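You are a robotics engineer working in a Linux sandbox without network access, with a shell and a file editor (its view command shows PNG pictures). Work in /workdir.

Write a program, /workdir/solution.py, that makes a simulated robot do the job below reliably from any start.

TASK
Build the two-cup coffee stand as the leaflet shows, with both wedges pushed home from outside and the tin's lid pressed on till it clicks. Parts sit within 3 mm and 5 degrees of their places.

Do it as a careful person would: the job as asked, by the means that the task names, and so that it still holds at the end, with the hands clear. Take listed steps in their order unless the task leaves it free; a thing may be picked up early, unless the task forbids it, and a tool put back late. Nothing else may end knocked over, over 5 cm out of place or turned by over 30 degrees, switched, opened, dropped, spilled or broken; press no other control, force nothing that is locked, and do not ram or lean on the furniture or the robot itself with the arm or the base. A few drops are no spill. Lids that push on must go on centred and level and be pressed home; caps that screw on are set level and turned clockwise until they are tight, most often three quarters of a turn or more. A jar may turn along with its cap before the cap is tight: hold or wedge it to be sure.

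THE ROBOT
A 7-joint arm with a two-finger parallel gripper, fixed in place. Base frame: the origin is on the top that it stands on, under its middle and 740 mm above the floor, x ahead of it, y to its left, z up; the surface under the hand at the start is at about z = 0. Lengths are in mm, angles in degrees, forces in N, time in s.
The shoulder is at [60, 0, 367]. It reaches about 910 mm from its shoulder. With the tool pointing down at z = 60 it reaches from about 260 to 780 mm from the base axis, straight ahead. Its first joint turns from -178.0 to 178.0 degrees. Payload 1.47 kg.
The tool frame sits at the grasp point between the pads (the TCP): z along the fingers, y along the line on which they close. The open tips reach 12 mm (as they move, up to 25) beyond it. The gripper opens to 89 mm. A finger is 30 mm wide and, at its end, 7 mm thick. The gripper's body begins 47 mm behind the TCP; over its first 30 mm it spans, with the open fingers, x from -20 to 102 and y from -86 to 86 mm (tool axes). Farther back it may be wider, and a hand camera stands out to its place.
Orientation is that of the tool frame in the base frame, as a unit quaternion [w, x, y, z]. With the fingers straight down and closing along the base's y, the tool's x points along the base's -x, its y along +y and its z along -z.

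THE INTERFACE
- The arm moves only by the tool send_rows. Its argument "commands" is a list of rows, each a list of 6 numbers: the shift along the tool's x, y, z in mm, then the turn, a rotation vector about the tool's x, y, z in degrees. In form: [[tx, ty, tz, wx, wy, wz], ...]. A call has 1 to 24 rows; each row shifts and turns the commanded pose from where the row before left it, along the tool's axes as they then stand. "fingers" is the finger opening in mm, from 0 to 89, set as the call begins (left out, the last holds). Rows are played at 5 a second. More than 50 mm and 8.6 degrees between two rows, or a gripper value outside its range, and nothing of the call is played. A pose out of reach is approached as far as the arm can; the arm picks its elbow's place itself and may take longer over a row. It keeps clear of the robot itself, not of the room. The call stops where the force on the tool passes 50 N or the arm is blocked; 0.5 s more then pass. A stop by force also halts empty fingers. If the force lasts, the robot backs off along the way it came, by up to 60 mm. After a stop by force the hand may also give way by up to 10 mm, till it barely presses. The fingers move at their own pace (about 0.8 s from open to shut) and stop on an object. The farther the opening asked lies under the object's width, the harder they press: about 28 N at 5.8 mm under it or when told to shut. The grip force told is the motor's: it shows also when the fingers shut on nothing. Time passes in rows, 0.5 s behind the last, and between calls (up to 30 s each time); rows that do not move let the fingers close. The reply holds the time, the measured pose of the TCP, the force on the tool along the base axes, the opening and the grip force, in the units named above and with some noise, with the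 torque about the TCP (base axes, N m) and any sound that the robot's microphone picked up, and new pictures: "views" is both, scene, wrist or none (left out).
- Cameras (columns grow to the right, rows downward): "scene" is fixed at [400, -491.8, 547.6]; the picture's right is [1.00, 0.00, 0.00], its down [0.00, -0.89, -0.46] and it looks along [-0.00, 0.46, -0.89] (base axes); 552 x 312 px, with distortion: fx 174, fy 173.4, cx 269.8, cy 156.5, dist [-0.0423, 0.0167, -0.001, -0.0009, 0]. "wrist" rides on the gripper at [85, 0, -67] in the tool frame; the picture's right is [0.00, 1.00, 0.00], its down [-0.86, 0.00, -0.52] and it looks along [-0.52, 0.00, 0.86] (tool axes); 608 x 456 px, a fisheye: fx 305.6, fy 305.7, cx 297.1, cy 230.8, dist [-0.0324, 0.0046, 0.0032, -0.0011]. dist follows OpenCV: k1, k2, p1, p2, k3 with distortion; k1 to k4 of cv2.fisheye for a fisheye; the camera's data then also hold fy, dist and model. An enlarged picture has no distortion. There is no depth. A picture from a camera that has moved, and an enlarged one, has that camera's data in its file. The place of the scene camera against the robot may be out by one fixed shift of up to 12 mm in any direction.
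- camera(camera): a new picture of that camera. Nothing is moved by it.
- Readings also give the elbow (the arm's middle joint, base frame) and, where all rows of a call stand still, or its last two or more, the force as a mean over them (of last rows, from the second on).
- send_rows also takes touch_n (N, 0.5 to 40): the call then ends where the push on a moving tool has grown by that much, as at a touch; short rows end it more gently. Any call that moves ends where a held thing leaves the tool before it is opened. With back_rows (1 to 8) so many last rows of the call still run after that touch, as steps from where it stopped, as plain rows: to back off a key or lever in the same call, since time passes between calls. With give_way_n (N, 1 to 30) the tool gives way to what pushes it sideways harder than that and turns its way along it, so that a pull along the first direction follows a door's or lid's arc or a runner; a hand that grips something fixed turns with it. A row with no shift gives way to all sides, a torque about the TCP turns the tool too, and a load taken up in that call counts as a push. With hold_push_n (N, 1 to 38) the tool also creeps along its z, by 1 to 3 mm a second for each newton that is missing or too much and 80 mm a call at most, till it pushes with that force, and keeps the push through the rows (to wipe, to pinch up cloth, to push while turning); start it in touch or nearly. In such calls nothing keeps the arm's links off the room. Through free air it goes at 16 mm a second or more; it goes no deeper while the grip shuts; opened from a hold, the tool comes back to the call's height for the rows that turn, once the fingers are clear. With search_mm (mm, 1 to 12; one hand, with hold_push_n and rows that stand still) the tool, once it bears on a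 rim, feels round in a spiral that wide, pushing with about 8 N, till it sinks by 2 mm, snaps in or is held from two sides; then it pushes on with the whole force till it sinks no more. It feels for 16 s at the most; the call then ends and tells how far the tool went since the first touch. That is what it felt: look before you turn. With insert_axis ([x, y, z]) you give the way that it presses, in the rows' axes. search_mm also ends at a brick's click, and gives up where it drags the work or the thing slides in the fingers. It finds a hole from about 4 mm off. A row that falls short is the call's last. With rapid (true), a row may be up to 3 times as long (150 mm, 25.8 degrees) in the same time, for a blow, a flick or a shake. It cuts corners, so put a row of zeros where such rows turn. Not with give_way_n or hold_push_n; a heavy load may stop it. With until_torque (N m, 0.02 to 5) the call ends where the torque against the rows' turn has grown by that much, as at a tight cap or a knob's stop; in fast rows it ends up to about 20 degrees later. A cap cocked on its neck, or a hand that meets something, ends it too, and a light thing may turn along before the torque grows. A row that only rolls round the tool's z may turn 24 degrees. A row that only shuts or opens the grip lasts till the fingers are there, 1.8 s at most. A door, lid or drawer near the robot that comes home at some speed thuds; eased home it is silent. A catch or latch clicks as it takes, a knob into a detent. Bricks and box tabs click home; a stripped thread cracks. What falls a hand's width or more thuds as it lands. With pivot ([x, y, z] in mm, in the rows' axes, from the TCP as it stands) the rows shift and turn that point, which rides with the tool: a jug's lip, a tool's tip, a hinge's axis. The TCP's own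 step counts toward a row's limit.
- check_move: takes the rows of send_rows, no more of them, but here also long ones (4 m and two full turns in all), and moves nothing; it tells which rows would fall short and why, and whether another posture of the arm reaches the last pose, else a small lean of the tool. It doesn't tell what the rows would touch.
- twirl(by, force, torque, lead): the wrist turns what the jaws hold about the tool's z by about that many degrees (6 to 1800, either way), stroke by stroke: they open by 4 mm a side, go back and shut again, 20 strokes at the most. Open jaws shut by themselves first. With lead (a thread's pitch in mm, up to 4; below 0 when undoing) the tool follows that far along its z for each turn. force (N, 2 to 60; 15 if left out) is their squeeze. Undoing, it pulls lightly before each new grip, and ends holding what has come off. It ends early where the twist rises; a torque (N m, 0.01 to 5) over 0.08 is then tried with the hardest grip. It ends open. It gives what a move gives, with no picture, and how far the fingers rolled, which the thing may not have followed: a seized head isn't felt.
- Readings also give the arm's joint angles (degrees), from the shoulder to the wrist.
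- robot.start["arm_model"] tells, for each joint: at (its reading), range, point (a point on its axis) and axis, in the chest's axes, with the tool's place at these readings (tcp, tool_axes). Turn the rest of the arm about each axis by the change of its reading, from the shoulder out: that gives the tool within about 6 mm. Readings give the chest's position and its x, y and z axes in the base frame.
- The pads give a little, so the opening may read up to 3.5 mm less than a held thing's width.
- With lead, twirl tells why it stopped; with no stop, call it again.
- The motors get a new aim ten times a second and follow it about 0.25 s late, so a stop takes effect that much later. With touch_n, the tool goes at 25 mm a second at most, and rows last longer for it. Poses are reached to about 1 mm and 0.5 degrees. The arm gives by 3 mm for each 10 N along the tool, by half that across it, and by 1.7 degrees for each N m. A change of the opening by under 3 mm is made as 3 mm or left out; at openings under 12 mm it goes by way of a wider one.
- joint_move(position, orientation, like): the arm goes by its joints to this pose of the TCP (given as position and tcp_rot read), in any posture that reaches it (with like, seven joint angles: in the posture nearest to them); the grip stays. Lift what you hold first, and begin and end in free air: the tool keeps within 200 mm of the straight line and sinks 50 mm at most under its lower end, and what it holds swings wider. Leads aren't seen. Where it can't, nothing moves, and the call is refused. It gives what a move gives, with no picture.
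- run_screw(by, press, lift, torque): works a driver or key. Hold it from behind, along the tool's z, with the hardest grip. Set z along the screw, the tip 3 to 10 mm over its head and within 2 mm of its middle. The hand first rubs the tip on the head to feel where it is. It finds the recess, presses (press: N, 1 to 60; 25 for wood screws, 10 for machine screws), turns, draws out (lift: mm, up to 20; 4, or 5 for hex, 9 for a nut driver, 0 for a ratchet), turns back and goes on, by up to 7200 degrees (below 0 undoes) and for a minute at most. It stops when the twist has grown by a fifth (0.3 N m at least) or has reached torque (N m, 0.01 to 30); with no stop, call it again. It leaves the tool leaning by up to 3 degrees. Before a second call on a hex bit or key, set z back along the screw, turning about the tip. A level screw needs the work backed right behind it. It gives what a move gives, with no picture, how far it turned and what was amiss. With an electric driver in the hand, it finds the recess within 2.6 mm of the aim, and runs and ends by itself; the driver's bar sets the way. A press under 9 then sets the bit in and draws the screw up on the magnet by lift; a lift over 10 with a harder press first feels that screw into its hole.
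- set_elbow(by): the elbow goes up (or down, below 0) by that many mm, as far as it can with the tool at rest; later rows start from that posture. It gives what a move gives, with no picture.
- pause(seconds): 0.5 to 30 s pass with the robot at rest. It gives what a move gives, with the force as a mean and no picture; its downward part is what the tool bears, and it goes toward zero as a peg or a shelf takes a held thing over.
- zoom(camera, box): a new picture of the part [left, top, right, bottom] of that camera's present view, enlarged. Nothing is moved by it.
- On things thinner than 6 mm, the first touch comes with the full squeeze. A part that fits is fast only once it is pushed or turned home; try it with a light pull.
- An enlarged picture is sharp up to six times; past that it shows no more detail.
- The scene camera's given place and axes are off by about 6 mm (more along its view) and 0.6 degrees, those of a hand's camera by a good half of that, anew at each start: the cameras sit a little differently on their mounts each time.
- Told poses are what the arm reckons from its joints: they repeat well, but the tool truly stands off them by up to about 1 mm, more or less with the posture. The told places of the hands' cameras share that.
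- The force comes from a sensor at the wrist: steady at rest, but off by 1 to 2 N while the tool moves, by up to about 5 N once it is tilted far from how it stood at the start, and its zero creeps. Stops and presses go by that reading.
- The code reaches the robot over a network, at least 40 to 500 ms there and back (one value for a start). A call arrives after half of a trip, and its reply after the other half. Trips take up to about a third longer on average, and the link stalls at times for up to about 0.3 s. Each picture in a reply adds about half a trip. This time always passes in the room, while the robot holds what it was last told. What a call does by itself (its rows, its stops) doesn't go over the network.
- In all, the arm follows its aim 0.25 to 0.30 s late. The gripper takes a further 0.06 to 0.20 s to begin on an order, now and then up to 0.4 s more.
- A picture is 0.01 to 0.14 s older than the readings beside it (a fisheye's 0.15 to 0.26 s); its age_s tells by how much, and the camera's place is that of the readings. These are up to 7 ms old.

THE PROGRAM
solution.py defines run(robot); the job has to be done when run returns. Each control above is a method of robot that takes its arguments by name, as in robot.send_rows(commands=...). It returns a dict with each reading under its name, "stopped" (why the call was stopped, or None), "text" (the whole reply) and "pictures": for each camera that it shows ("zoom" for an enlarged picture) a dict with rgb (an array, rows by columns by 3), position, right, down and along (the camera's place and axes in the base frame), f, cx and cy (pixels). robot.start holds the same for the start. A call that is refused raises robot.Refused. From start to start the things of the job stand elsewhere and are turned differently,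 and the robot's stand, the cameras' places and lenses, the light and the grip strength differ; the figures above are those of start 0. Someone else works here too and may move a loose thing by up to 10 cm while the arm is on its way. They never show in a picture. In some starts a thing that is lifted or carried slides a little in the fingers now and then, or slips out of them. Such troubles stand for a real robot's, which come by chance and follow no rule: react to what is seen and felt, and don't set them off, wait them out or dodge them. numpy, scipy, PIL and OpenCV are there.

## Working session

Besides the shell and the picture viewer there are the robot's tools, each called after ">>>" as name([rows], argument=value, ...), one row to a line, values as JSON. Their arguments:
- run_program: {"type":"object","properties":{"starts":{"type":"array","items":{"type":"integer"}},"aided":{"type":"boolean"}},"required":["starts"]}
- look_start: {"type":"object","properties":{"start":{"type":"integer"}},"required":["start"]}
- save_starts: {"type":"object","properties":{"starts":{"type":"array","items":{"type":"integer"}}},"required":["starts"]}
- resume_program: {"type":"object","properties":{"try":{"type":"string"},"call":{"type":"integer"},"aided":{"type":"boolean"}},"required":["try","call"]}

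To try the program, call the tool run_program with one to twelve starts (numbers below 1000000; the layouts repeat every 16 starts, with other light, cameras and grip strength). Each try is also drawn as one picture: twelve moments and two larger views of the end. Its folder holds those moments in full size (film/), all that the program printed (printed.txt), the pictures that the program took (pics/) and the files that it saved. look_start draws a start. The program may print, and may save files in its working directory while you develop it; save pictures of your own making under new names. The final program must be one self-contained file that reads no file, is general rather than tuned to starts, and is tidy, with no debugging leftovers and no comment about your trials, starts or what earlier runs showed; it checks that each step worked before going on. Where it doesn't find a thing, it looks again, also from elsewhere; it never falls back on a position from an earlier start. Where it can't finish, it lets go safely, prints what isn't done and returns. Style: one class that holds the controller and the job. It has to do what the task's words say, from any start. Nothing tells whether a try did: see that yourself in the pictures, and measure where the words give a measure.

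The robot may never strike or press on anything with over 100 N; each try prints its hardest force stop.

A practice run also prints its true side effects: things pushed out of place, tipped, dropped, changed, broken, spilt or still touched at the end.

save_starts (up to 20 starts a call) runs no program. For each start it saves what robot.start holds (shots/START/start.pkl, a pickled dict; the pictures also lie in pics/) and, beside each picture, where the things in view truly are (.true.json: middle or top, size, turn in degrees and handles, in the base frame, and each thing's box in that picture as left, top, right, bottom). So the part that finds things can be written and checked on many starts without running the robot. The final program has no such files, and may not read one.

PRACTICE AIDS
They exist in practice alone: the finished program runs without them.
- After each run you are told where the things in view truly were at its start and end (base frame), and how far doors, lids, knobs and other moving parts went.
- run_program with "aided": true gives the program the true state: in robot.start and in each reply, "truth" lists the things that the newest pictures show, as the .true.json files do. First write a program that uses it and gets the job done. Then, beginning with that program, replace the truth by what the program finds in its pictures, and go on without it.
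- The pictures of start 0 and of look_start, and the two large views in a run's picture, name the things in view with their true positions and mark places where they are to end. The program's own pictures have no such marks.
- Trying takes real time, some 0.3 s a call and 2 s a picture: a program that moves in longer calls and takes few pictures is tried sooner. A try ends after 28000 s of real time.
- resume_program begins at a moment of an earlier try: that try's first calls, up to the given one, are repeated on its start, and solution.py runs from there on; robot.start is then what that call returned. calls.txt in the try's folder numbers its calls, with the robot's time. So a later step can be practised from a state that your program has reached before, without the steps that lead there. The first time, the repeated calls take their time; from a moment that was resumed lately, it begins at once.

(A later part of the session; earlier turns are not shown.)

```bash
cd /workdir; cat src/d_job.py
```

```text
    # ------------------------------------------------------------ planning

    def hover(self, T):
        """The pose from which the hand comes down to T."""
        return self.within_reach(T @ pose(z=-85))

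    def grip_room(self, grip, T, others, opening=None):
        """The room that the hand has at the tool pose T and on its way there; below 0 where it cannot get there."""
        opened, shut = hand_shape(opening or grip.opening), hand_shape(grip.width)
        if lowest(shut, T) < 1 or apply(T, opened.pieces[-3])[:, 2].min() < 8:
            return -1
        room = self.room(opened, T, others)
        if room < 0 or self.posture(T) is None or self.posture(T @ pose(z=-25)) is None:
            return -1
        hover = self.hover(T)
        if hover is None:
            return -1
        for shape, at in [(shut, T), (opened, T @ pose(z=-25))] + [(opened, raised(hover, by)) for by in (0, 70, 140)]:
            if room > 0:
                room = self.room(shape, at, others, room)
        return room

    def strain(self, T):
        """A cost for a wrist that is wound far round."""
        joints = self.posture(T)
        return np.inf if joints is None else max(0, abs(joints[6]) - 60) / 25

    def spin_for(self, part, grip):
        """The turn about its own axis that a part is best put in with, or None if the hand has no room there."""
        options, seat, fit = [], self.base.T @ part.place, FITS[part.kind]
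        for spin in range(0, 360, 30) if part.kind in ROUND else (0,):
            T = raised(seat, fit.drop) @ pose(yaw=spin) @ grip.T
            over = raised(T, fit.depth + 45)
            if part.kind == "wedge":
                T, over = shifted(T, -14 * seat[:3, 0]), shifted(over, -46 * seat[:3, 0])
            room = self.grip_room(grip, T, self.others(part), grip.width + 6)
            if room > 0.3 and self.posture(over) is not None:
                options.append((self.strain(T) - min(room, 12), spin))
        return min(options)[1] if options else None

    def choose_grip(self, part, refused):
        """The best grip for a part where it lies now; its spin is None if the part has to be set down again."""
        best, least = None, np.inf
        for grip in grips_for(part.kind, part.T):
            if grip.cost >= least:
                break
            if grip.number in refused or not fits_round(part.kind, grip):
                continue
            room = self.grip_room(grip, part.T @ grip.T, self.others(part))
            if room < 1:
                continue
            cost, grip.spin = grip.cost + 2 * max(0, 10 - room) + self.strain(part.T @ grip.T), None
            if cost < least and grip.final and part.place is not None:
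                grip.spin = self.spin_for(part, grip)
                cost += 30 * (grip.spin is None)
            if cost < least and grip.spin is None:
                cost += way_down(part.shape, part.T, grip)[1]
            if cost < least:
                best, least = grip, cost
        if best is None:
            raise RuntimeError(f"the hand has no room to take the {part.kind}")
        return best

    def final_grips(self, part, T):
        """The grips that take a part which lies like T straight to its place."""
        return [grip for grip in grips_for(part.kind, T)
                if grip.final and (not grip.lean or tilt_of(T) > 45) and fits_round(part.kind, grip)
                and (part.place is None or part.kind in ROUND or self.spin_for(part, grip) is not None)]

    def with_stand(self, part):
        """The other things, and those that the finished stand will add."""
        return self.others(part) + [self.thing(kind, self.base.T @ place) for kind, place in STEPS]

    @staticmethod
    def spots(area, near, inner=230):
        """Points of an area of the table that are within easy reach, the nearest to a point first."""
        spots = grid(range(-300, 700, 20), range(-800, 800, 20), 0)
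        reach = norm((spots - SHOULDER)[:, :2], axis=1)
        spots = spots[(depth_outside(spots, area) < 0) & (reach > inner) & (reach < 620), :2]
        return spots[np.argsort(norm(spots - near[:2], axis=1))]

    def free_spot(self, part, grip, origin):
        """A pose on the table, near the origin, where a part can be put with this grip and taken again with a better."""
        others, crowd, dragged = self.others(part), self.with_stand(part), part.kind == "board"
        attitude = way_down(part.shape, origin, grip)[0]
        finals = self.final_grips(part, grounded(part.shape, attitude))
        spots = self.spots(self.table, origin[:3, 3]) if dragged else self.spots(self.field, origin[:3, 3], 400)
        turns = (0, 10, -10, 20, -20) if dragged else sorted(range(-150, 181, 30), key=abs)
        for wanted in (8, 3) if dragged else (45, 25, 12):
            for spot in spots:
                for turn in turns:
                    T = pose(*spot, 0, turn) @ attitude
                    if self.room(part.shape, T, crowd, wanted) < wanted:
                        if part.shape.radius > 60:
                            continue
                        break
                    if dragged and min(self.room(part.shape, between(origin, T, share), others) for share in (.3, .6)) < 2:
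                        continue
                    if self.grip_room(grip, T @ grip.T, others) > min(wanted, 10) - 2 and (not finals or any(
                            self.grip_room(final, T @ final.T, crowd) > min(wanted, 20) - 2 for final in finals)):
                        return T
        raise RuntimeError(f"there is no free spot for the {part.kind}")

    # ------------------------------------------------------------ taking

    def pick(self, part):
        """Takes a part and lifts it clear."""
        refused, just_found = set(), False
        for _ in range(8):
            grip, planned = self.choose_grip(part, refused), part.T
            self.fingers(grip.opening)
            self.travel(self.hover(part.T @ grip.T))
            if not (self.measure(part, self.close_up(part, 14), reach=8, turns=TURNS.get(part.kind, (0,))) or just_found):
                self.find_again(part, apply(part.T, part.shape.middle))
                just_found = apart(part.shape, part.T, planned) < 4
                continue
            if apart(part.shape, part.T, planned) > 6:
                continue
            hover, T = self.aim, part.T @ grip.T
            if not self.feasible(rows_along(hover, T @ pose(z=-25), 20) + rows_along(T @ pose(z=-25), T, 13)):
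                refused.add(grip.number)
                continue
            there = self.move(T @ pose(z=-25), touch=4) and self.move(T, touch=4)
            if there and self.grasp(part, grip, just_found):
                self.lift(part)
                return
            self.fingers(grip.opening)
            self.move(T @ pose(z=min(-25, (inv(T) @ self.aim)[2, 3])))
            self.move(hover)
            self.look_round(part)
            just_found = apart(part.shape, part.T, planned) < 4
            if just_found and not there:
                refused.add(grip.number)
        raise RuntimeError(f"the {part.kind} could not be taken")

    def look_round(self, part):
        """Measures a part and its loose neighbours anew."""
        near = apply(part.T, part.shape.middle)
        self.find_again(part, near)
        for other in self.others(part):
            middle = apply(other.T, other.shape.middle)
            if other.kind in LOOSE and other.seat is None and norm(middle - near) < 160 and not self.confirm(other):
                self.find_again(other, middle)

    def grasp(self, part, grip, just_found):
        """Shuts the fingers on the part if it is still between them."""
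        planned = part.T
        seen = self.measure(part, self.close_up(part), spread=(1, 1, 0, 0, 0, 1), least=0.33)
        if not (seen or just_found) or apart(part.shape, part.T, planned) > 2.5:
            return False
        self.fingers(0)
        if not grip.width - 5.5 < self.width < grip.width + 2.5:
            return False
        in_hand = inv(self.tool) @ part.T
        in_hand[1, 3] -= (in_hand @ grip.T)[1, 3]
        in_hand = in_hand @ grip.aligned
        self.held, part.seat = Record(part=part, T=in_hand, width=self.width, grip=grip, origin=part.T), None
        return True

    def lift(self, part):
        """Draws the held part out of where it stands, and backs away along the fingers."""
        if part.kind == "board" and self.held.grip.spin is None:
            self.go(raised(self.aim, 8), pace=4)
            return
        in_slot = lowest(part.shape, part.T) > 2
        self.go(raised(self.aim, FITS[part.kind].depth + 10) if in_slot else self.aim @ pose(z=-25), touch=20, pace=8)
        self.go(self.within_reach(self.aim @ pose(z=-60)), pace=25)

    def measure_held(self):
        """Measures how the part sits in the fingers, where it may have slid or swung; gives how well it showed."""
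        part, grip = self.held.part, self.held.grip
        view = self.close_up(part, 20)
        expected, pads = view.tool @ self.held.T, view.tool @ pose(z=tip_reach(grip.width) - 8, roll=90)
        part.T, best = self.fit(part, expected, [view], pads, (0.5, 0.5, 0.3, 0.2, 0.3, 0.3))
        first = best
        if best < 0.85:
            seeds = [turned(expected, pads, turn) for turn in (1.5, -1.5, *range(-21, 22, 3)) if turn]
            seeds += [expected @ pose(yaw=turn) for turn in range(-16, 17, 4) if turn and part.kind == "cup"]
            for start in self.search(part, view, [expected], pads, 25) + self.search(part, view, seeds, pads, 16):
                T, score = self.fit(part, start, [view], pads, (1, 1, 0.3, 0.2, 0.3, 0.7))
                change = T @ inv(expected)
                slide = apply(change, pads[:3, 3]) - pads[:3, 3]
                score -= 0.04 + 0.008 * (norm([*slide[:2], max(0, slide[2])]) + norm(untwist(change)[3:]))
                if score > max(best, 0.35):
                    part.T, best = T, score
        self.last_fit = Record(T=part.T, share=best, first=first, view=view, expected=expected, pads=pads)
        self.held.T = inv(view.tool) @ part.T
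        return best

    def over_bare_table(self, goal):
        """The tool's pose, moved sideways till the camera has nothing but the table behind the held part."""
        part, others = self.held.part, self.others(self.held.part)
        eye, middle = apply(goal, self.mount[:3, 3]), apply(goal @ self.held.T, part.shape.middle)
        behind = eye + (middle - eye) * eye[2] / max(eye[2] - middle[2], 1)
        for wanted in (60, 40, 25):
            for spot in self.spots(self.table, behind):
                T = shifted(goal, np.r_[spot, 0] - behind * [1, 1, 0])
                if (self.room(SHAPES["dish"], pose(*spot), others, wanted) >= wanted and self.posture(T) is not None
                        and self.room(hand_shape(40), T, others) > 20 < self.room(part.shape, T @ self.held.T, others)):
                    return T
        return goal

    def release(self):
        """Lets go, and takes the hand back along the fingers."""
        grip, self.held = self.held.grip, None
        self.fingers(grip.width + 7)
        self.go(self.aim @ pose(z=-25), pace=12)
        self.fingers(grip.opening)
        self.go(self.within_reach(self.aim @ pose(z=-55)))

    def fetch(self, part):
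        """Sets the held part down at a free spot, more upright if it had fallen over."""
        origin = self.held.origin
        spot = self.free_spot(part, self.held.grip, origin)
        if part.kind == "board":
            self.go(raised(spot, 8) @ inv(self.held.T), touch=10)
        else:
            self.travel(self.hover(spot @ inv(self.held.T)))
            self.measure_held()
            self.go(spot @ inv(self.held.T) @ pose(z=-25), touch=4)
        self.set_down(spot)
        if tilt_of(origin) > 10:
            self.find_again(part, apply(part.T, part.shape.middle), stood=False)

    def set_down(self, T):
        """Lowers the held part till it stands at about this pose, and lets go."""
        part, goal = self.held.part, T @ inv(self.held.T)
        if self.move(raised(goal, 5), touch=4):
            self.move(raised(goal, -3), touch=3, pace=1.5)
        part.T = shifted(T, (part.T - T)[:3, 3] * [1, 1, 0])
        self.release()

    # ------------------------------------------------------------ putting in

    def holder(self, kind, place):
        """The thing on the stand that takes a kind at a place."""
        parts = [thing for thing in self.things if thing.kind == HOLDERS.get(kind) and thing.place is not None]
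        return min(parts, key=lambda part: norm((part.place - place)[:3, 3]), default=self.base)

    def seat_of(self, part):
        """Where a part has to go, measured on what it goes into."""
        nominal, holder = self.base.T @ part.place, self.holder(part.kind, part.place)
        if part.kind in ("rail", "board"):
            return nominal
        view = self.snap(nominal[:3, 3], 85 if holder is self.base else 60)
        self.measure(holder, view, spread=(1, 1, 0, 0, 0, 0.1), frame=nominal, least=0.33)
        if holder is self.base:
            return self.base.T @ part.place
        seat = holder.T @ inv(holder.place) @ part.place
        if holder.kind in ROUND:
            return shifted(nominal, (seat - nominal)[:3, 3] * ([0.5, 0.5, 1] if part.kind in WITH_PLAY else 1))
        return seat

    def bring(self, over, low):
        """Measures the held part in the fingers and carries it by the pose over to the pose low."""
        self.travel(over @ inv(self.held.T))
        if self.held.part.kind == "upright" or self.measure_held() < 0.6:
            self.travel(self.over_bare_table(self.aim))
            self.measure_held()
            self.travel(over @ inv(self.held.T))
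        self.go(low @ inv(self.held.T), touch=4)

    def put(self, part):
        """Carries the held part to its seat, feels it in and presses it home."""
        fit, spin = FITS[part.kind], pose(yaw=self.held.grip.spin)
        seat = self.base.T @ part.place @ spin
        self.bring(raised(seat, fit.depth + 45), raised(seat, fit.depth + 14))
        seat = self.seat_of(part) @ spin
        self.sounds = []
        self.feel_in(part, seat)
        if part.kind in WITH_PLAY:
            self.move(shifted(self.aim, [*(seat - part.T)[:2, 3], 1.5]))
        self.press(part, seat)
        part.T, part.seat, part.tries = seat, seat, part.tries + 1
        self.release()

    def feel_in(self, part, seat):
        """Lowers the held part; where it catches on a rim, lifts it a little and tries beside that."""
        fit = FITS[part.kind]
        goal, level, steps = seat @ inv(self.held.T), fit.depth, (9, 6, 4, 2)
        for beside in SEARCH:
            for height in steps:
                self.go(raised(goal, level + height), touch=6)
                miss = apply(seat, [*beside, fit.lead]) - apply(part.T, [0, 0, fit.lead])
                goal = shifted(goal, 0.6 * miss * [1, 1, 0])
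            self.move(raised(goal, -2), touch=4, pace=2 if level < 20 else 3.5)
            level, steps = (part.T - seat)[2, 3], (2.5, 1.5)
            if level < fit.inside:
                return
        raise RuntimeError(f"the {part.kind} does not go in")

    def press(self, part, seat):
        """Presses the held part home; the arm gives way, so it is sent some way deeper than the seat."""
        fit = FITS[part.kind]
        self.move(raised(self.aim, (seat - part.T)[2, 3] - 0.5 * fit.push - 3), touch=fit.push, pace=1 + fit.push / 30)
        if (part.T - seat)[2, 3] > 3.5 + fit.drop or part.kind == "lid" and "snap" not in self.sounds:
            raise RuntimeError(f"the {part.kind} does not go home")

    def put_wedge(self, part):
        """Slides the held wedge into its hole from outside, as far as it goes freely."""
        seat = self.base.T @ part.place
        self.bring(seat @ pose(-46, 0, 50), seat @ pose(-46, 0, 12))
        seat = self.seat_of(part)
        for beside in (0, 1.5, -1.5, 3, -3):
            self.go(seat @ pose(-43, beside, 1.2) @ inv(self.held.T), touch=4)
            self.move(seat @ pose(-14, beside, 1.2) @ inv(self.held.T), touch=3, pace=2.5)
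            if (inv(seat) @ part.T)[0, 3] > -27:
                part.seat = seat
                self.release()
                return
        raise RuntimeError("the wedge does not go in")

    def squeeze_home(self, part, seat):
        """Squeezes a wedge home against its tenon, since a plain push would slide the whole stand.

        The hand leans, so that the outer finger pushes low on the head while the inner one clears the wedge's tip.
        """
        def astride(opening, lean, slack=0):
            sine, cosine = np.sin(np.radians(lean)), np.cos(np.radians(lean))
            height = max(4, 14 - opening * sine)
            outer_tip = pose(18 + slack - (opening - (23.5 - height) * sine) / cosine, 0, height, pitch=-lean)
            return seat @ outer_tip @ pose(opening / 2) @ attitude @ pose(z=-tip_reach(opening))

        def squeeze(lean, home):
            widths, under = [np.inf] * 3, 7
            while self.width > home + 0.8 and widths[-3] - self.width > 0.7:
                widths.append(self.width)
                goal = astride(max(self.width - 3.5, home), lean)
                self.send(rows_along(self.aim, goal, 40) + [[0.0] * 6], fingers=self.width - under)
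                self.aim, under = goal, min(12, under + 2 * (widths[-1] - self.width < 1.5))

        attitude = min(pointing_down(90), pointing_down(-90), key=lambda T: self.strain(raised(seat @ T, 30)))
        self.fingers(80)
        self.travel(raised(astride(80, 11, 4), 55))
        self.go(astride(80, 11, 4), touch=4)
        self.go(astride(80, 11, 1))
        for _ in range(3):
            squeeze(11, 36.5)
            self.fingers(self.width + 6)
            self.go(astride(self.width, 0, 2))
            squeeze(0, 34)
            self.fingers(0)
            home = self.width < 34.8
            self.fingers(self.width + 12)
            if home:
                break
            self.go(astride(self.width, 11, 2))
        part.T, part.seat, part.tries = seat, seat, part.tries + 1
        self.go(raised(self.aim, 65))

    def seated(self, part):
        """Looks whether a part sits in its seat; more loosely for those that their slots leave no choice."""
        turns = (0,) if part.kind in ROUND else (0, 4, -4)
        if not self.measure(part, self.close_up(part, 12), 8, turns, (2, 2, 1, 2, 2, 2)):
            raise RuntimeError(f"the {part.kind} is not seen in its place")
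        turn = untwist(inv(part.seat) @ part.T)[3:] if part.kind not in ROUND else tilt_of(part.T)
        slack = 2 if part.kind in ("upright", "rail", "board", "lid") or part.tries > 2 else 1
        self.report(part)
        return apart(part.shape, part.T, part.seat) < 2.5 * slack and norm(turn) < 3.5 * slack

    # ------------------------------------------------------------ the job

    def persist(self, part, attempt):
        """Repeats an attempt on a part till it gives True, and gets over the troubles on the way."""
        troubles, recovered = [], True
        for _ in range(16):
            try:
                if not recovered:
                    self.recover(part, troubles[-1])
                recovered = True
                if attempt(part):
                    return
            except RuntimeError as trouble:
                troubles, recovered = troubles + [trouble], False
                if len(troubles) > 5:
                    raise
        raise RuntimeError(f"the {part.kind} does not stay in its place")

    def recover(self, part, trouble):
        """Backs away after a trouble, and looks for the part if it is no longer in the hand."""
        print(f"Trying again, since {trouble}.")
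        self.aim = lost_at = self.tool
        clear = self.within_reach(raised(self.aim, 50))
        if clear is not None:
            self.move(clear, touch=15)
        if not self.held:
            self.find_again(part, apply(lost_at, [0, 0, 30]))

    def advance(self, part):
        """Takes a part a step nearer to its place; True once it is seen to sit there."""
        if not self.held:
            if part.seat is not None and self.seated(part):
                return True
            seat = self.base.T @ part.place if part.seat is None else part.seat
            off = apply(inv(seat), part.T[:3, 3])
            if part.kind == "wedge" and -34 < off[0] < 5 and norm(off[1:]) < 6:
                self.squeeze_home(part, seat)
                return False
            self.pick(part)
        if self.held.grip.spin is None:
            self.fetch(part)
        elif part.kind == "wedge":
            self.put_wedge(part)
        else:
            self.put(part)
        return False

    def clear_away(self, part):
        """Takes a part away if the growing stand would leave the hand no room to take it; True once it has room."""
        if not self.held:
            if any(self.grip_room(grip, part.T @ grip.T, self.with_stand(part)) > 8 for grip in self.final_grips(part, part.T)):
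                return True
            self.pick(part)
        self.fetch(part)
        return tilt_of(part.T) < 10

    def verify(self, part):
        """Looks whether a part is still in its place, and puts it back if not."""
        was = part.T
        if not self.confirm(part):
            self.find_again(part, apply(was, part.shape.middle))
        if apart(part.shape, part.T, was) > 6:
            self.persist(part, self.advance)
        else:
            part.T = was

    def install(self, kind, place):
        """Takes the nearest part of a kind to a place, once that which is to hold it is seen to be there."""
        holder = self.holder(kind, place)
        if holder.kind in ROUND:
            self.verify(holder)
        parts = [thing for thing in self.things if thing.kind == kind and thing.place is None]
        part = min(parts, key=lambda thing: norm((thing.T - self.base.T @ place)[:2, 3]))
        part.place = place
        self.persist(part, self.advance)

    def clear_wedges(self):
        for wedge in [thing for thing in self.things if thing.kind == "wedge"]:
            self.persist(wedge, self.clear_away)

    def review(self):
        """Looks once more at the parts that only stand in the stand."""
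        for part in [thing for thing in self.things if thing.kind in ("cup", "scoop", "lid", "crest", "sock")]:
            self.verify(part)

    def withdraw(self):
        """Puts a part that is still held back where it was taken, and lifts the hand clear."""
        self.aim = self.tool
        if self.held:
            origin = self.held.origin
            self.travel(raised(origin, FITS[self.held.part.kind].depth + 20) @ inv(self.held.T))
            self.set_down(origin)
        self.go(self.within_reach(raised(self.aim, max(0, 300 + self.hang(self.aim) - self.aim[2, 3]))), touch=15)

    def build(self):
        to_do = list(STEPS)
        try:
            self.survey()
            while to_do:
                if len(to_do) == len(STEPS) - 2:
                    self.clear_wedges()
                self.install(*to_do[0])
                to_do.pop(0)
            self.review()
        except (RuntimeError, self.robot.Refused) as trouble:
            print(f"Not done, since {trouble}. Still to put in: {', '.join(kind for kind, _ in to_do) or 'that part'}.")
            try:
                self.withdraw()
            except (RuntimeError, self.robot.Refused) as trouble:
                print(f"The hand stays where it is, since {trouble}.")
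```

```bash
cd /workdir; cat src/dev.py src/dev_run.py src/z_run.py; cat off2.py ed.py log.sh st.py sheet.py tools.py offline.py; ls runs | tail -20
```

```text
import pickle, os, time, traceback, builtins
LOG = open("log.txt", "w", buffering=1)
def print(*a, **k): builtins.print(*a, file=LOG)
np.set_printoptions(precision=2, suppress=True, linewidth=220)
NAMES = {"dish": "drip dish", "cup": "enamel cup", "upright": "stand upright", "wedge": "locking wedge", "collar": "brass collar",
         "sock": "flannel coffee sock", "rail": "name rail", "board": "stand top board", "crest": "painted crest", "scoop": "wooden coffee scoop"}


def six(T):
    return np.r_[T[:3, 3], Rotation.from_matrix(T[:3, :3]).as_euler("ZYX", degrees=True)]


class Spy:
    def __init__(s, robot):
        s.r = robot; s.start = robot.start; s.Refused = robot.Refused; s.n = RESUME[1] if RESUME else 0; s.truth = None

    def __getattr__(s, name):
        def call(**k):
            if WATCH and name == "send_rows": k["views"] = "scene"
            try: rep = getattr(s.r, name)(**k)
            except s.Refused as e:
                print("   REFUSED", name, str(e)[:150], np.round(k.get("position", 0)), np.round(k.get("like", 0))); raise
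            finally: s.n += 1
            if rep.get("truth") and rep.get("pictures"): s.truth = rep["truth"]
            extra = {a: b for a, b in rep.items() if a not in ("stopped", "text", "t", "position", "tcp_rot", "force", "moment", "gripper_width", "finger_force", "joint angles", "elbow", "chest position", "chest axes", "pictures", "truth", "mean force", "joints allow a turn about the tool's z of")}
            if name == "check_move":
                if "short" in rep["text"]: print("   check:", rep["text"][:250], list(rep))
            elif "position" in rep and (VERBOSE or rep["stopped"] or extra or "hold_push_n" in k):
                opts = {a: b for a, b in k.items() if a in ("touch_n", "hold_push_n", "search_mm", "fingers")}
                print(f"   #{s.n} t{rep['t']} {name[:5]} {opts} p{rep['position']} F{rep['force']} w{rep['gripper_width']}/{rep['finger_force']} q{np.round(rep['joint angles']).astype(int).tolist()}", (rep["stopped"] or "")[:75], {a: b for a, b in extra.items() if not a.startswith("stopped")} or "")
            if WATCH and name == "send_rows": print("      watch", rep["t"], rep["position"], [(t["centre"], t["tilt"]) for t in rep["truth"] if WATCH in t["name"]])
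            return rep
        return call


class Dev(CoffeeStand):
    count = 0

    def snap(self, *a, **k):
        v = super().snap(*a, **k)
        self.count += 1; v.number = self.count
        if SAVE:
            d = dict(vars(v)); d.pop("log"); d.pop("colours", 0); d["lens"] = {a: b for a, b in v.lens.items() if a != "rgb"}
            d["rgb"] = cv2.imencode(".jpg", v.rgb[..., ::-1], [cv2.IMWRITE_JPEG_QUALITY, 97, cv2.IMWRITE_JPEG_SAMPLING_FACTOR, cv2.IMWRITE_JPEG_SAMPLING_FACTOR_444])[1]
            d["things"] = [(t.kind, t.T, t.place) for t in self.things]; d["held"] = bool(self.held); d["truth"] = self.robot.truth
            pickle.dump(d, open(f"v{self.count:03d}.pkl", "wb"))
        return v

    def true(self, part, T):
        """error of the bbox centre against the nearest true thing of that kind"""
        name = NAMES.get(part.kind, part.kind)
        L = [t for t in self.robot.truth or [] if t["name"].endswith(name) or t["name"].split()[-1] == part.kind]
        if not L: return ""
        c = apply(T, part.shape.middle); t = min(L, key=lambda t: norm(t["centre"] - c))
        return f" TRUE{(t['centre'] - c).round(1)} y{'' if part.kind in ROUND else round(wrap(t['yaw'] + (0 if part.kind == 'wedge' else 90) - yaw_of(T)))} t{t['tilt']}/{tilt_of(T):.0f}"

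    def draw(self, part, view, was, T, ok, share, **extra):
        if SAVE:
            im = np.ascontiguousarray((255 * (view.rgb / 255.) ** 0.7).astype(np.uint8)[..., ::-1])
            P = outline(part.shape, T, view, self.blockers(part, view))[0]
            for uv in project(view.lens, view.camera, apply(T, P)):
                cv2.circle(im, tuple(int(x * 16) for x in uv), 14, (0, 255, 0) if ok else (255, 0, 255), -1, cv2.LINE_AA, 4)
            cv2.putText(im, f"v{view.number} {part.kind} {share:.2f}", (5, 22), 0, 0.7, (0, 255, 255), 2)
            cv2.imwrite(f"f{view.number:03d}{part.kind}.jpg", im)
            pickle.dump(dict(kind=part.kind, was=was, T=T, index=([t is part for t in self.things]+[True]).index(True), **extra), open(f"f{view.number:03d}{part.kind}.pkl", "wb"))

    def measure(self, part, view, *a, **k):
        was = part.T
        ok = super().measure(part, view, *a, **k)
        T = self.last_fit.T
        print(f" v{view.number} {part.kind} {'ok' if ok else 'MISS'} {self.last_fit.share:.2f} at {six(T).round(1)} d {untwist(inv(was) @ T).round(1)}{self.true(part, T)}")
        self.draw(part, view, was, T, ok, self.last_fit.share, a=a, k=k)
        return ok

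    def measure_held(self):
        r = super().measure_held(); L, part = self.last_fit, self.held.part
        print(f" v{L.view.number} held {part.kind} {L.first:.2f} {r:.2f} at {six(L.T).round(1)} d {untwist(inv(L.pads) @ L.T @ inv(L.expected) @ L.pads).round(1)}{self.true(part, L.T)}")
        self.draw(part, L.view, L.expected, L.T, True, r, grip=self.held.grip)
        return r

    def choose_grip(self, part, *a, **k):
        g = super().choose_grip(part, *a, **k)
        print(f" grip {part.kind} #{g.number} lean {g.lean} yaw {wrap(yaw_of(part.T @ g.T) + 180):.0f} spin {g.spin} room {self.grip_room(g, part.T @ g.T, self.others(part)):.1f}")
        return g

    def free_spot(self, part, *a):
        t = time.process_time(); T = super().free_spot(part, *a); print(" spot", six(T), round(time.process_time() - t, 1)); return T

    def calibrate(self):
        was = six(self.base.T); ok = super().calibrate(); print(" cal", self.camera_error, six(self.base.T), round(self.last_fit.share, 2), "from", was); return ok

    def press(self, *a, **k):
        if self.held: print("  before press", six(inv(a[1]) @ self.held.part.T))
        r = super().press(*a, **k)
        
        if self.held: print("  after press", six(inv(a[1]) @ self.held.part.T))
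        return r

    def checkpoint(self, name):
        state = {a: b for a, b in vars(self).items() if a not in ("robot", "reply", "fisheye", "last_fit")}
        every = self.things + self.surroundings
        for t in every: t.shape = None
        pickle.dump(state, open(f"state{self.robot.n}.pkl", "wb"))
        for t in every: t.shape = SHAPES[t.kind]
        print(f"== {name}: call {self.robot.n} t {self.reply['t']} cpu {time.process_time():.0f}")

    def find_again(self, part, near, stood=True):
        print("FIND AGAIN", part.kind, six(part.T), "near", near); super().find_again(part, near, stood); print("FOUND", six(part.T))

    def make_out(self, part, point, ways, reach):
        was, t = part.T, time.process_time()
        ok = super().make_out(part, point, ways, reach); L = self.last_fit
        print(f" make_out v{[v.number for v in L.views]} {part.kind} at {point.round()} ways {[len(w) for w in ways]} -> {ok} {L.share:.2f} {six(part.T).round(1)} {self.true(part, part.T)} cpu {time.process_time() - t:.0f}")
        for v in L.views: self.draw(part, v, was, part.T, ok, L.share, point=point)
        return ok

    def report(self, part):
        print("  SEATED", part.kind, untwist(inv(part.seat) @ part.T).round(1), "nominal", untwist(inv(self.base.T @ part.place) @ part.T)[:3], [x for x in self.sounds if x])

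    def squeeze_home(self, *a):
        global VERBOSE
        was, VERBOSE = VERBOSE, 1
        try: super().squeeze_home(*a)
        finally: VERBOSE = was

    def recover(self, part, trouble):
        print("TROUBLE", self.robot.n, self.reply["t"], trouble, "|", self.reply["text"][:300].replace("\n", " "))
        builtins.print("trouble", self.robot.n, str(trouble)[:70])
        super().recover(part, trouble)

    def lift(self, part):
        super().lift(part)
        if part.kind in DROPS and (self.held.grip.spin is not None):
            share, height = DROPS.pop(part.kind)
            seat = self.base.T @ part.place
            goal = self.aim.copy(); goal[:2, 3] += share * (seat - part.T)[:2, 3]
            goal[2, 3] = height + self.hang(goal)
            self.travel(self.within_reach(goal))
            print("TEST DROP", part.kind, six(part.T))
            self.note(self.robot.send_rows(commands=[[0.0] * 6] * 2, fingers=float(min(89, self.width + 12))))
            self.note(self.robot.send_rows(commands=[[0.0] * 6] * 6))
            self.fingers(0)

    def build(self):
        global DROPS
        if RESUME:
            vars(self).update(pickle.loads(STATE))
            for t in self.things + self.surroundings: t.shape = SHAPES[t.kind]
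        else:
            self.survey(); self.next = 0
            for t in self.things[1:]: print("  thing", t.kind, np.r_[apply(t.T, t.shape.middle), yaw_of(t.T)].round(1))
        if isinstance(DROPS, list):
            DROPS = dict(DROPS[int(abs(self.fisheye["f"]) * 1000) % len(DROPS)]); print("DROPS", DROPS)
        todo = [(k, p) for k, p in STEPS[:2]] + [("clear", None)] + STEPS[2:] + [("review", None)]
        while self.next < min(len(todo), STOP):
            kind, place = todo[self.next]
            self.fingers(self.width)
            self.checkpoint(f"{self.next} {kind}")
            if kind == "clear": self.clear_wedges()
            elif kind == "review": self.review()
            else: self.install(kind, place)
            self.next += 1
        self.fingers(self.width)
        self.checkpoint("end")


def run(robot):
    spy = Spy(robot)
    if RESUME:
        spy.start = dict(robot.start, pictures={"wrist": dict(LENS, rgb=np.zeros((456, 608, 3), np.uint8))})
    d = Dev(spy)
    try: d.build()
    except Exception as e:
        print(traceback.format_exc()); builtins.print("FAILED at", getattr(d, "next", None), spy.n, repr(e)[:150])


def run(robot):
    CoffeeStand(robot).build()
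from offline import *
def loadview(run, n, err=np.zeros(6)):
    d = tools.pk(f'{run}/v{n:03d}.pkl'); rgb = np.ascontiguousarray(cv2.imdecode(d['rgb'], 1)[..., ::-1])
    v = Record(**d); v.rgb = rgb; v.lens = dict(d['lens'], rgb=rgb); v.log = np.log(rgb.astype(np.float32) + 25)
    v.saved_camera = v.camera; v.camera = v.told @ twist(err); return v
def overlay(c, part, T, view, col=(0,255,0), im=None):
    if im is None: im = np.ascontiguousarray(tools.gam(view.rgb))
    P = outline(part.shape, T, view, c.blockers(part, view))[0]
    for uv in project(view.lens, view.camera, apply(T, P)):
        cv2.circle(im, tuple(int(x * 16) for x in uv), 11, col, -1, cv2.LINE_AA, 4)
    return im
def sub(path, old, new, count=1):
    path='/workdir/src/'+path
    s=open(path).read(); assert s.count(old)>=1, (path, old); open(path,'w').write(s.replace(old,new) if count==0 else s.replace(old,new,count))
def cut(path, start, end, new):
    path='/workdir/src/'+path
    s=open(path).read(); i=s.index(start); j=s.index(end,i) if end else len(s); open(path,'w').write(s[:i]+new+s[j:])
A,B,B2,C,D='a_geometry.py','b_vision.py','b2_colour.py','c_class.py','d_job.py'
#!/bin/bash
# log.sh RUN START [width]
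cut -c1-${3:-200} /workdir/runs/$(printf %03d $1)_start$2/log.txt | sed 's/stopped in row \([0-9]*\): the force on the tool changed by as much as was asked; th\?/TOUCH\1/'
import re,glob,sys,numpy as np
run=int(sys.argv[1])
for f in sorted(glob.glob(f'runs/{run:03d}_start*/log.txt')):
    s=f.split('_start')[1].split('/')[0]
    for l in open(f):
        m=re.match(r' v(\d+) held (\w+) (\S+) (\S+) at \[(.*?)\] d \[(.*?)\]( TRUE\[(.*?)\] y(\S*) t(\S+))?',l)
        if m:
            d=np.array(m[6].split(),float); e=np.array(m[8].split(),float) if m[7] else np.zeros(3)
            if np.abs(d).max()>2.2 or np.abs(e).max()>2.2 and m[2]!='sock' or float(m[4])<.55: print(s,'v'+m[1],m[2],m[3],m[4],'d',*d[[0,1,5]],'err',*e,m[9] or '',m[10] or '')
        if 'left the tool' in l or 'TROUBLE' in l and 'slipped' in l: print(s,l[:150].strip())
import sys,glob,cv2
from tools import montage
r,st=sys.argv[1].split(':'); d=f'runs/{int(r):03d}_start{st}'; fs=[]
for a in sys.argv[2].split(','):
    if a[0].isdigit():
        lo,hi=(a.split('-')+[a])[:2]
        for n in range(int(lo),int(hi)+1): fs+=sorted(glob.glob(f'{d}/f{n:03d}*.jpg'))
    else: fs+=sorted(glob.glob(f'{d}/f*{a}.jpg'))
montage([cv2.imread(f)[...,::-1] for f in fs],int(sys.argv[3]) if len(sys.argv)>3 else 4,'tmp/a.png',float(sys.argv[4]) if len(sys.argv)>4 else 0.7)
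import pickle, json, numpy as np, cv2
def load(s): return pickle.load(open(f'/workdir/shots/{s}/start.pkl','rb'))
def truth(s):
    return json.load(open(f'/workdir/shots/{s}/pics/000_wrist.true.json'))['things']
def montage(ims, cols, path, scale=1.0):
    ims=[cv2.resize(i,None,fx=scale,fy=scale,interpolation=cv2.INTER_AREA if scale<1 else cv2.INTER_CUBIC) if scale!=1 else i for i in ims]
    h=max(i.shape[0] for i in ims); w=max(i.shape[1] for i in ims)
    rows=(len(ims)+cols-1)//cols
    out=np.zeros((rows*h,cols*w,3),np.uint8)
    for k,i in enumerate(ims):
        if i.ndim==2: i=np.dstack([i]*3)
        out[(k//cols)*h:(k//cols)*h+i.shape[0],(k%cols)*w:(k%cols)*w+i.shape[1]]=i
    cv2.imwrite(path,out[...,::-1])
def pk(path): return pickle.load(open(path,'rb'))
def proj(p,P):
    P=np.asarray(P,float)-p['position']
    x,y,z=P@p['right'],P@p['down'],P@p['along']
    if p.get('model')=='fisheye':
        r=np.hypot(x,y)+1e-9; th=np.arctan2(r,z); k=p['dist']
        td=th*(1+k[0]*th**2+k[1]*th**4+k[2]*th**6+k[3]*th**8)
        return np.stack([p['f']*td*x/r+p['cx'],p['fy']*td*y/r+p['cy']],-1)
    x=x/z;y=y/z
    if p.get('model')=='radial':
        k=p['dist']; r2=x*x+y*y; g=1+k[0]*r2+k[1]*r2**2+k[4]*r2**3
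        x,y=x*g+2*k[2]*x*y+k[3]*(r2+2*x*x),y*g+k[2]*(r2+2*y*y)+2*k[3]*x*y
    return np.stack([p['f']*x+p['cx'],p.get('fy',p['f'])*y+p['cy']],-1)
def ray(p,uv):
    uv=np.asarray(uv,float)
    x=(uv[...,0]-p['cx'])/p['f']; y=(uv[...,1]-p['cy'])/p.get('fy',p['f'])
    if p.get('model')=='fisheye':
        td=np.hypot(x,y)+1e-9; th=td.copy(); k=p['dist']
        for _ in range(10): th=td/(1+k[0]*th**2+k[1]*th**4+k[2]*th**6+k[3]*th**8)
        x,y,z=x/td*np.sin(th),y/td*np.sin(th),np.cos(th)
    else: z=np.ones_like(x)
    d=x[...,None]*p['right']+y[...,None]*p['down']+z[...,None]*p['along']
    return d/np.linalg.norm(d,axis=-1,keepdims=True)
def hit(p,uv,z):
    d=ray(p,uv); return p['position']+d*((z-p['position'][2])/d[...,2])[...,None]
def plane(p,o,u,v,w,h,res):
    a,b=np.meshgrid(np.arange(int(w/res))*res,np.arange(int(h/res))*res)
    P=np.array(o,float)+a[...,None]*np.array(u,float)+b[...,None]*np.array(v,float)
    m=proj(p,P).astype(np.float32)
    ok=(m[...,0]>=1)&(m[...,1]>=1)&(m[...,0]<p['rgb'].shape[1]-2)&(m[...,1]<p['rgb'].shape[0]-2)
    return cv2.remap(p['rgb'],m[...,0],m[...,1],cv2.INTER_CUBIC),ok
def stitch(ps,o,u,v,w,h,res):
    out=None
    for p in ps:
        im,ok=plane(p,o,u,v,w,h,res)
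        if out is None: out=im*0
        out[ok]=im[ok]
    return out
def save(path,im): cv2.imwrite(path,im[...,::-1] if im.ndim==3 else im)
def grid(im,x0,y0,res,step=10,sx=1,sy=1,lab=2):
    im=im.copy(); ov=im.copy()
    for k in range(-100,100):
        u=int(round((k*step-x0)*sx/res)); v=int(round((k*step-y0)*sy/res))
        if 0<=u<im.shape[1]: cv2.line(ov,(u,0),(u,im.shape[0]),(0,255,255),1)
        if 0<=v<im.shape[0]: cv2.line(ov,(0,v),(im.shape[1],v),(0,255,255),1)
    im=cv2.addWeighted(im,0.8,ov,0.2,0)
    for k in range(-100,100,lab):
        u=int(round((k*step-x0)*sx/res)); v=int(round((k*step-y0)*sy/res))
        if 0<=u<im.shape[1]: cv2.putText(im,str(k*step),(u-12,12),0,0.4,(255,255,0),1)
        if 0<=v<im.shape[0]: cv2.putText(im,str(k*step),(0,v+4),0,0.4,(255,255,0),1)
    return im
def gam(a,g=0.7): return np.clip((a/255.)**g*255,0,255).astype(np.uint8)
import sys,time,glob,json,pickle,os
src=''.join(open(f'/workdir/src/{f}').read() for f in ('a_geometry.py','b_vision.py','b2_colour.py','c_class.py','d_job.py'))
open('/workdir/tmp/core.py','w').write(src); sys.path.insert(0,'/workdir/tmp')
from core import *
import tools
np.set_printoptions(precision=2,suppress=True,linewidth=200)
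def six(T): return np.r_[T[:3, 3], Rotation.from_matrix(T[:3, :3]).as_euler("ZYX", degrees=True)]
def layout(s):
    c=CoffeeStand(Record(start=tools.load(s))); L=100*(s==5); F={}
    for f in glob.glob(f'/workdir/shots/{s}/pics/*.true.json'):
        for t in json.load(open(f))['things']: F[(t['name'],tuple(t['centre']))]=t
    c.base=c.thing('base',pose(315,-250+L,BASE_TOP)); c.things.append(c.base)
    c.things+=[c.thing("parts rack",pose(375,95+L,12)),c.thing("sock rack",pose(460,-585+L,110))]
    c.surroundings.append(c.thing("leaflet and wall",c.things[1].T)); c.clutter=120; c.calibrated=True
    for t in F.values():
        kind=[k for k in SHAPES if t["name"].split()[-1]==k]
        if not kind or kind[0]=='base': continue
        kind=kind[0]; T=pose(*t["centre"][:2],0,t["yaw"]+(0 if kind=="wedge" else 90))@pose(*(-SHAPES[kind].middle*[1,1,0]))
        T[2,3]={"scoop":5,"upright":22.5,"rail":12,"crest":24.5,"sock":110}.get(kind,0)
        c.things.append(c.thing(kind,T))
    c.map_table(); return c
def take(c,part,out,once=False):
    for _ in range(5):
        try:
            t=time.time(); g=c.choose_grip(part,set()); room=c.grip_room(g,part.T@g.T,c.others(part))
            if g.spin is None:
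                T=c.free_spot(part,g,part.T); z=lowest(part.shape,T)
                if tilt_of(part.T)>10:
                    rest=max(rests(part.kind),key=lambda R:R[2,:3]@T[2,:3] if part.kind not in ROUND else -abs(tilt_of(R)-tilt_of(T)))
                    if tilt_of(rest)<5: rest=grounded(part.shape,pose(yaw=yaw_of(T))); t0=tilt_of(T); T=shifted(rest,np.r_[T[:2,3],0])
                    else: t0=tilt_of(T); T=shifted(grounded(part.shape,T),np.r_[T[:2,3],0])
                    out.append(f'<tilt {t0:.0f} drop {z:.0f}>')
                part.T=T; out.append(f'{part.kind}[#{g.number} l{g.lean} r{room:.0f}->{part.T[0,3]:.0f},{part.T[1,3]:.0f} {time.time()-t:.0f}s]')
                if once: return True
            else:
                if g.lean or room<8 or (g.number and part.kind not in ROUND): out.append(f'{part.kind}(#{g.number} l{g.lean} r{room:.0f})')
                part.T=c.base.T@part.place; return True
        except RuntimeError as e:
            out.append(f'!!{e} {part.T[:2,3].round()}'); break
    else: out.append('!!loop')
    if not once: part.T=c.base.T@part.place
def simulate(c,upto=99):
    out=[]
    for n,(kind,place) in enumerate(STEPS[:upto]):
        if n==2:
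            for w in [t for t in c.things if t.kind=='wedge']:
                if not any(c.grip_room(g,w.T@g.T,c.with_stand(w))>8 for g in c.final_grips(w,w.T)): take(c,w,out,True)
        parts=[t for t in c.things if t.kind==kind and t.place is None]
        if not parts: c.things.append(c.thing(kind,c.base.T@place)); c.things[-1].place=place; continue
        part=min(parts,key=lambda t:norm((t.T-c.base.T@place)[:2,3])); part.place=place; take(c,part,out)
    return ' '.join(out)
if __name__=='__main__':
    for s in range(16):
        t=time.time(); print(s,simulate(layout(s)),f'{time.time()-t:.0f}s',flush=True)
032_start20
032_start21
032_start22
032_start23
032_start24
032_start25
033_start24
034_start16
034_start18
034_start20
034_start21
034_start26
034_start28
035_start16
035_start18
035_start20
035_start21
035_start26
035_start28
036_start28
```

```bash
cd /workdir; grep -n -A32 "== 6 scoop" runs/035_start18/log.txt | cut -c1-220; ls runs/035_start18 | grep -i scoop; cat tmp/sc.py
```

```text
111:== 6 scoop: call 279 t 389.3 cpu 44
112- grip scoop #0 lean 0 yaw 90 spin 0 room 24.7
113- v63 scoop ok 0.80 at [445.  -16.8   5.    0.1   0.   -0. ] d [-0.7 -0.7 -0.  -0.  -0.  -0.3] TRUE[-0.1 -0.2 -0.3] y0 t0/0
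114- v64 scoop ok 0.89 at [445.3 -16.7   5.   -0.    0.   -0. ] d [ 0.3  0.1  0.  -0.  -0.  -0.2] TRUE[-0.4 -0.3 -0.3] y0 t0/0
115- v65 held scoop 0.69 0.90 at [ 356.  -375.6   74.3    0.3   -0.2    1.5] d [ 1.8 -2.   0.6  0.2 -0.   1.5] TRUE[-0.9  1.1 -1.6] y0 t0/2
116- v66 base ok 0.83 at [ 314.8 -250.1   27.8    0.3    0.     0. ] d [-0.3  0.1  0.   0.   0.   0. ]
117-   #302 t424.1 send_ {'touch_n': 4} p[358.0, -373.6, 112.3] F[-0.5, 0.5, 0.5] w16.7/21.1 q[-41, 23, -9, 128, 5, 29, 35] stopped in row 13: the force on the tool changed by as much as was asked; t 
118-  before press [-0.34 -0.2   1.03  0.01  0.17 -0.08]
119-   #303 t425.5 send_ {'touch_n': 6} p[358.2, -373.8, 112.2] F[-0.6, 0.4, 0.3] w16.7/20.4 q[-41, 23, -9, 128, 5, 29, 35] stopped in row 4: the force on the tool changed by as much as was asked; th 
120-  after press [-0.15 -0.4   0.93  0.01  0.17 -0.08]
121- v67 scoop ok 0.63 at [ 363.7 -374.9    9.8   -0.1   -0.     0. ] d [ 8.2  0.9 -0.   0.  -0.  -0.4] TRUE[-4.8 -1.1 -1.1] y0 t5/0
122-  SEATED scoop [ 8.2  0.9 -0.   0.  -0.  -0.4] nominal [ 8.19  0.92 -0.  ] []
123- grip scoop #0 lean 0 yaw 90 spin 0 room 19.1
124- v68 scoop ok 0.58 at [ 363.6 -375.6    9.8   -0.5   -0.     0. ] d [-0.1 -0.7  0.  -0.  -0.  -0.4] TRUE[-4.7 -0.3 -1.1] y1 t5/0
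125- v69 scoop ok 0.50 at [ 363.6 -375.6    9.8   -0.7   -0.     0. ] d [ 0.   0.1 -0.  -0.  -0.  -0.2] TRUE[-4.7 -0.4 -1.1] y1 t5/0
126- v70 held scoop 0.77 0.89 at [ 355.  -375.6   74.     0.3    0.3    1. ] d [ 1.5 -1.2  0.  -0.1  0.   1.1] TRUE[-1.4  0.6 -2.3] y0 t1/1
127- v71 base MISS 0.32 at [ 315.2 -250.2   27.8    0.3    0.     0. ] d [ 0.4 -0.1 -0.   0.   0.   0. ]
128-   #329 t454.9 send_ {'touch_n': 4} p[357.9, -373.8, 131.9] F[-0.5, 0.5, 0.7] w16.7/20.4 q[-50, 20, -2, 128, -1, 32, 39] stopped in row 3: the force on the tool changed by as much as was asked; th 
129-   #332 t458.1 send_ {'touch_n': 4} p[358.0, -374.2, 131.7] F[-0.2, 0.4, 0.5] w16.7/21.4 q[-50, 20, -2, 127, -1, 32, 39] stopped in row 3: the force on the tool changed by as much as was asked; th 
130-   #335 t461.3 send_ {'touch_n': 4} p[359.0, -374.9, 131.6] F[-0.3, 0.3, 0.3] w16.7/21.2 q[-49, 20, -2, 127, -1, 32, 39] stopped in row 3: the force on the tool changed by as much as was asked; th 
131-   #338 t464.5 send_ {'touch_n': 4} p[358.7, -373.9, 131.4] F[-0.3, 0.4, 0.3] w16.7/20.8 q[-49, 20, -2, 127, 0, 32, 39] stopped in row 3: the force on the tool changed by as much as was asked; th 
132-   #341 t467.8 send_ {'touch_n': 4} p[358.9, -374.2, 131.5] F[-0.3, 0.3, 0.3] w16.7/20.7 q[-49, 20, -2, 127, 0, 32, 39] stopped in row 3: the force on the tool changed by as much as was asked; th 
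133-   #344 t471.1 send_ {'touch_n': 4} p[357.6, -374.6, 131.4] F[-0.3, 0.3, 0.3] w16.7/20.8 q[-49, 20, -2, 127, 0, 32, 39] stopped in row 3: the force on the tool changed by as much as was asked; th 
134-   #347 t474.4 send_ {'touch_n': 4} p[357.6, -374.4, 131.4] F[-0.5, 0.7, 0.3] w16.7/21.0 q[-49, 20, -2, 127, 0, 32, 39] stopped in row 4: the force on the tool changed by as much as was asked; th 
135-   #350 t477.8 send_ {'touch_n': 4} p[358.4, -375.0, 131.3] F[-0.3, 0.5, 0.3] w16.7/21.1 q[-49, 20, -2, 127, 0, 32, 39] stopped in row 4: the force on the tool changed by as much as was asked; th 
136-   #353 t481.1 send_ {'touch_n': 4} p[359.6, -374.5, 131.3] F[-0.3, 0.5, 0.0] w16.7/20.9 q[-49, 20, -2, 127, 0, 32, 39] stopped in row 4: the force on the tool changed by as much as was asked; th 
137-   #356 t484.5 send_ {'touch_n': 4} p[360.1, -373.7, 131.4] F[-0.4, 0.4, 0.2] w16.7/20.8 q[-49, 20, -2, 127, 0, 32, 39] stopped in row 3: the force on the tool changed by as much as was asked; th 
138-   #359 t487.8 send_ {'touch_n': 4} p[359.1, -372.9, 131.3] F[-0.2, 0.3, 0.2] w16.7/20.9 q[-48, 20, -2, 128, 0, 32, 39] stopped in row 4: the force on the tool changed by as much as was asked; th 
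139-   #362 t491.1 send_ {'touch_n': 4} p[358.0, -373.3, 131.2] F[-0.3, 0.4, 0.4] w16.7/21.1 q[-48, 20, -3, 128, 0, 32, 39] stopped in row 3: the force on the tool changed by as much as was asked; th 
140-   #365 t494.5 send_ {'touch_n': 4} p[357.3, -372.8, 131.0] F[-0.3, 0.5, 0.6] w16.7/20.6 q[-48, 20, -3, 128, 0, 32, 39] stopped in row 4: the force on the tool changed by as much as was asked; th 
141-   #368 t497.9 send_ {'touch_n': 4} p[356.9, -374.0, 131.2] F[-0.5, 0.6, 0.1] w16.7/21.0 q[-48, 20, -3, 128, 0, 32, 38] stopped in row 4: the force on the tool changed by as much as was asked; th 
142-   #371 t501.2 send_ {'touch_n': 4} p[357.3, -375.5, 131.0] F[-0.3, 0.6, -0.1] w16.7/20.8 q[-48, 20, -3, 127, 0, 32, 38] stopped in row 4: the force on the tool changed by as much as was asked; th 
143-   #374 t504.6 send_ {'touch_n': 4} p[358.0, -376.1, 131.0] F[-0.5, 0.6, 0.2] w16.7/20.9 q[-48, 20, -3, 127, 0, 32, 38] stopped in row 4: the force on the tool changed by as much as was asked; th 
f063scoop.jpg
f063scoop.pkl
f064scoop.jpg
f064scoop.pkl
f065scoop.jpg
f065scoop.pkl
f067scoop.jpg
f067scoop.pkl
f068scoop.jpg
f068scoop.pkl
f069scoop.jpg
f069scoop.pkl
f070scoop.jpg
f070scoop.pkl
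f072scoop.jpg
f072scoop.pkl
f074scoop.jpg
f074scoop.pkl
f076scoop.jpg
f076scoop.pkl
f078scoop.jpg
f078scoop.pkl
f080scoop.jpg
f080scoop.pkl
import glob,pickle,sys
for d in sorted(glob.glob('runs/032_*')+glob.glob('runs/035_*')+glob.glob('runs/036_*')):
    last=None; out=[]
    for f in sorted(glob.glob(d+'/v*.pkl')):
        v=pickle.load(open(f,'rb'))
        for t in v['truth'] or []:
            if 'scoop' in t['name'] and t['centre'][2]<70 and abs(t['centre'][0]-358)<12:
                k=(tuple(round(x) for x in t['centre'][:2]),t['tilt'])
                if last is None or k[1]!=last[1]: out.append(f"{f[-7:-4]}:{k[0][0]},{k[0][1]} t{k[1]}")
                last=k
    print(d[5:],' '.join(out))
```

```bash
cd /workdir; python sheet.py 35:18 63-68 3 0.9
```

```text
(no output)
```

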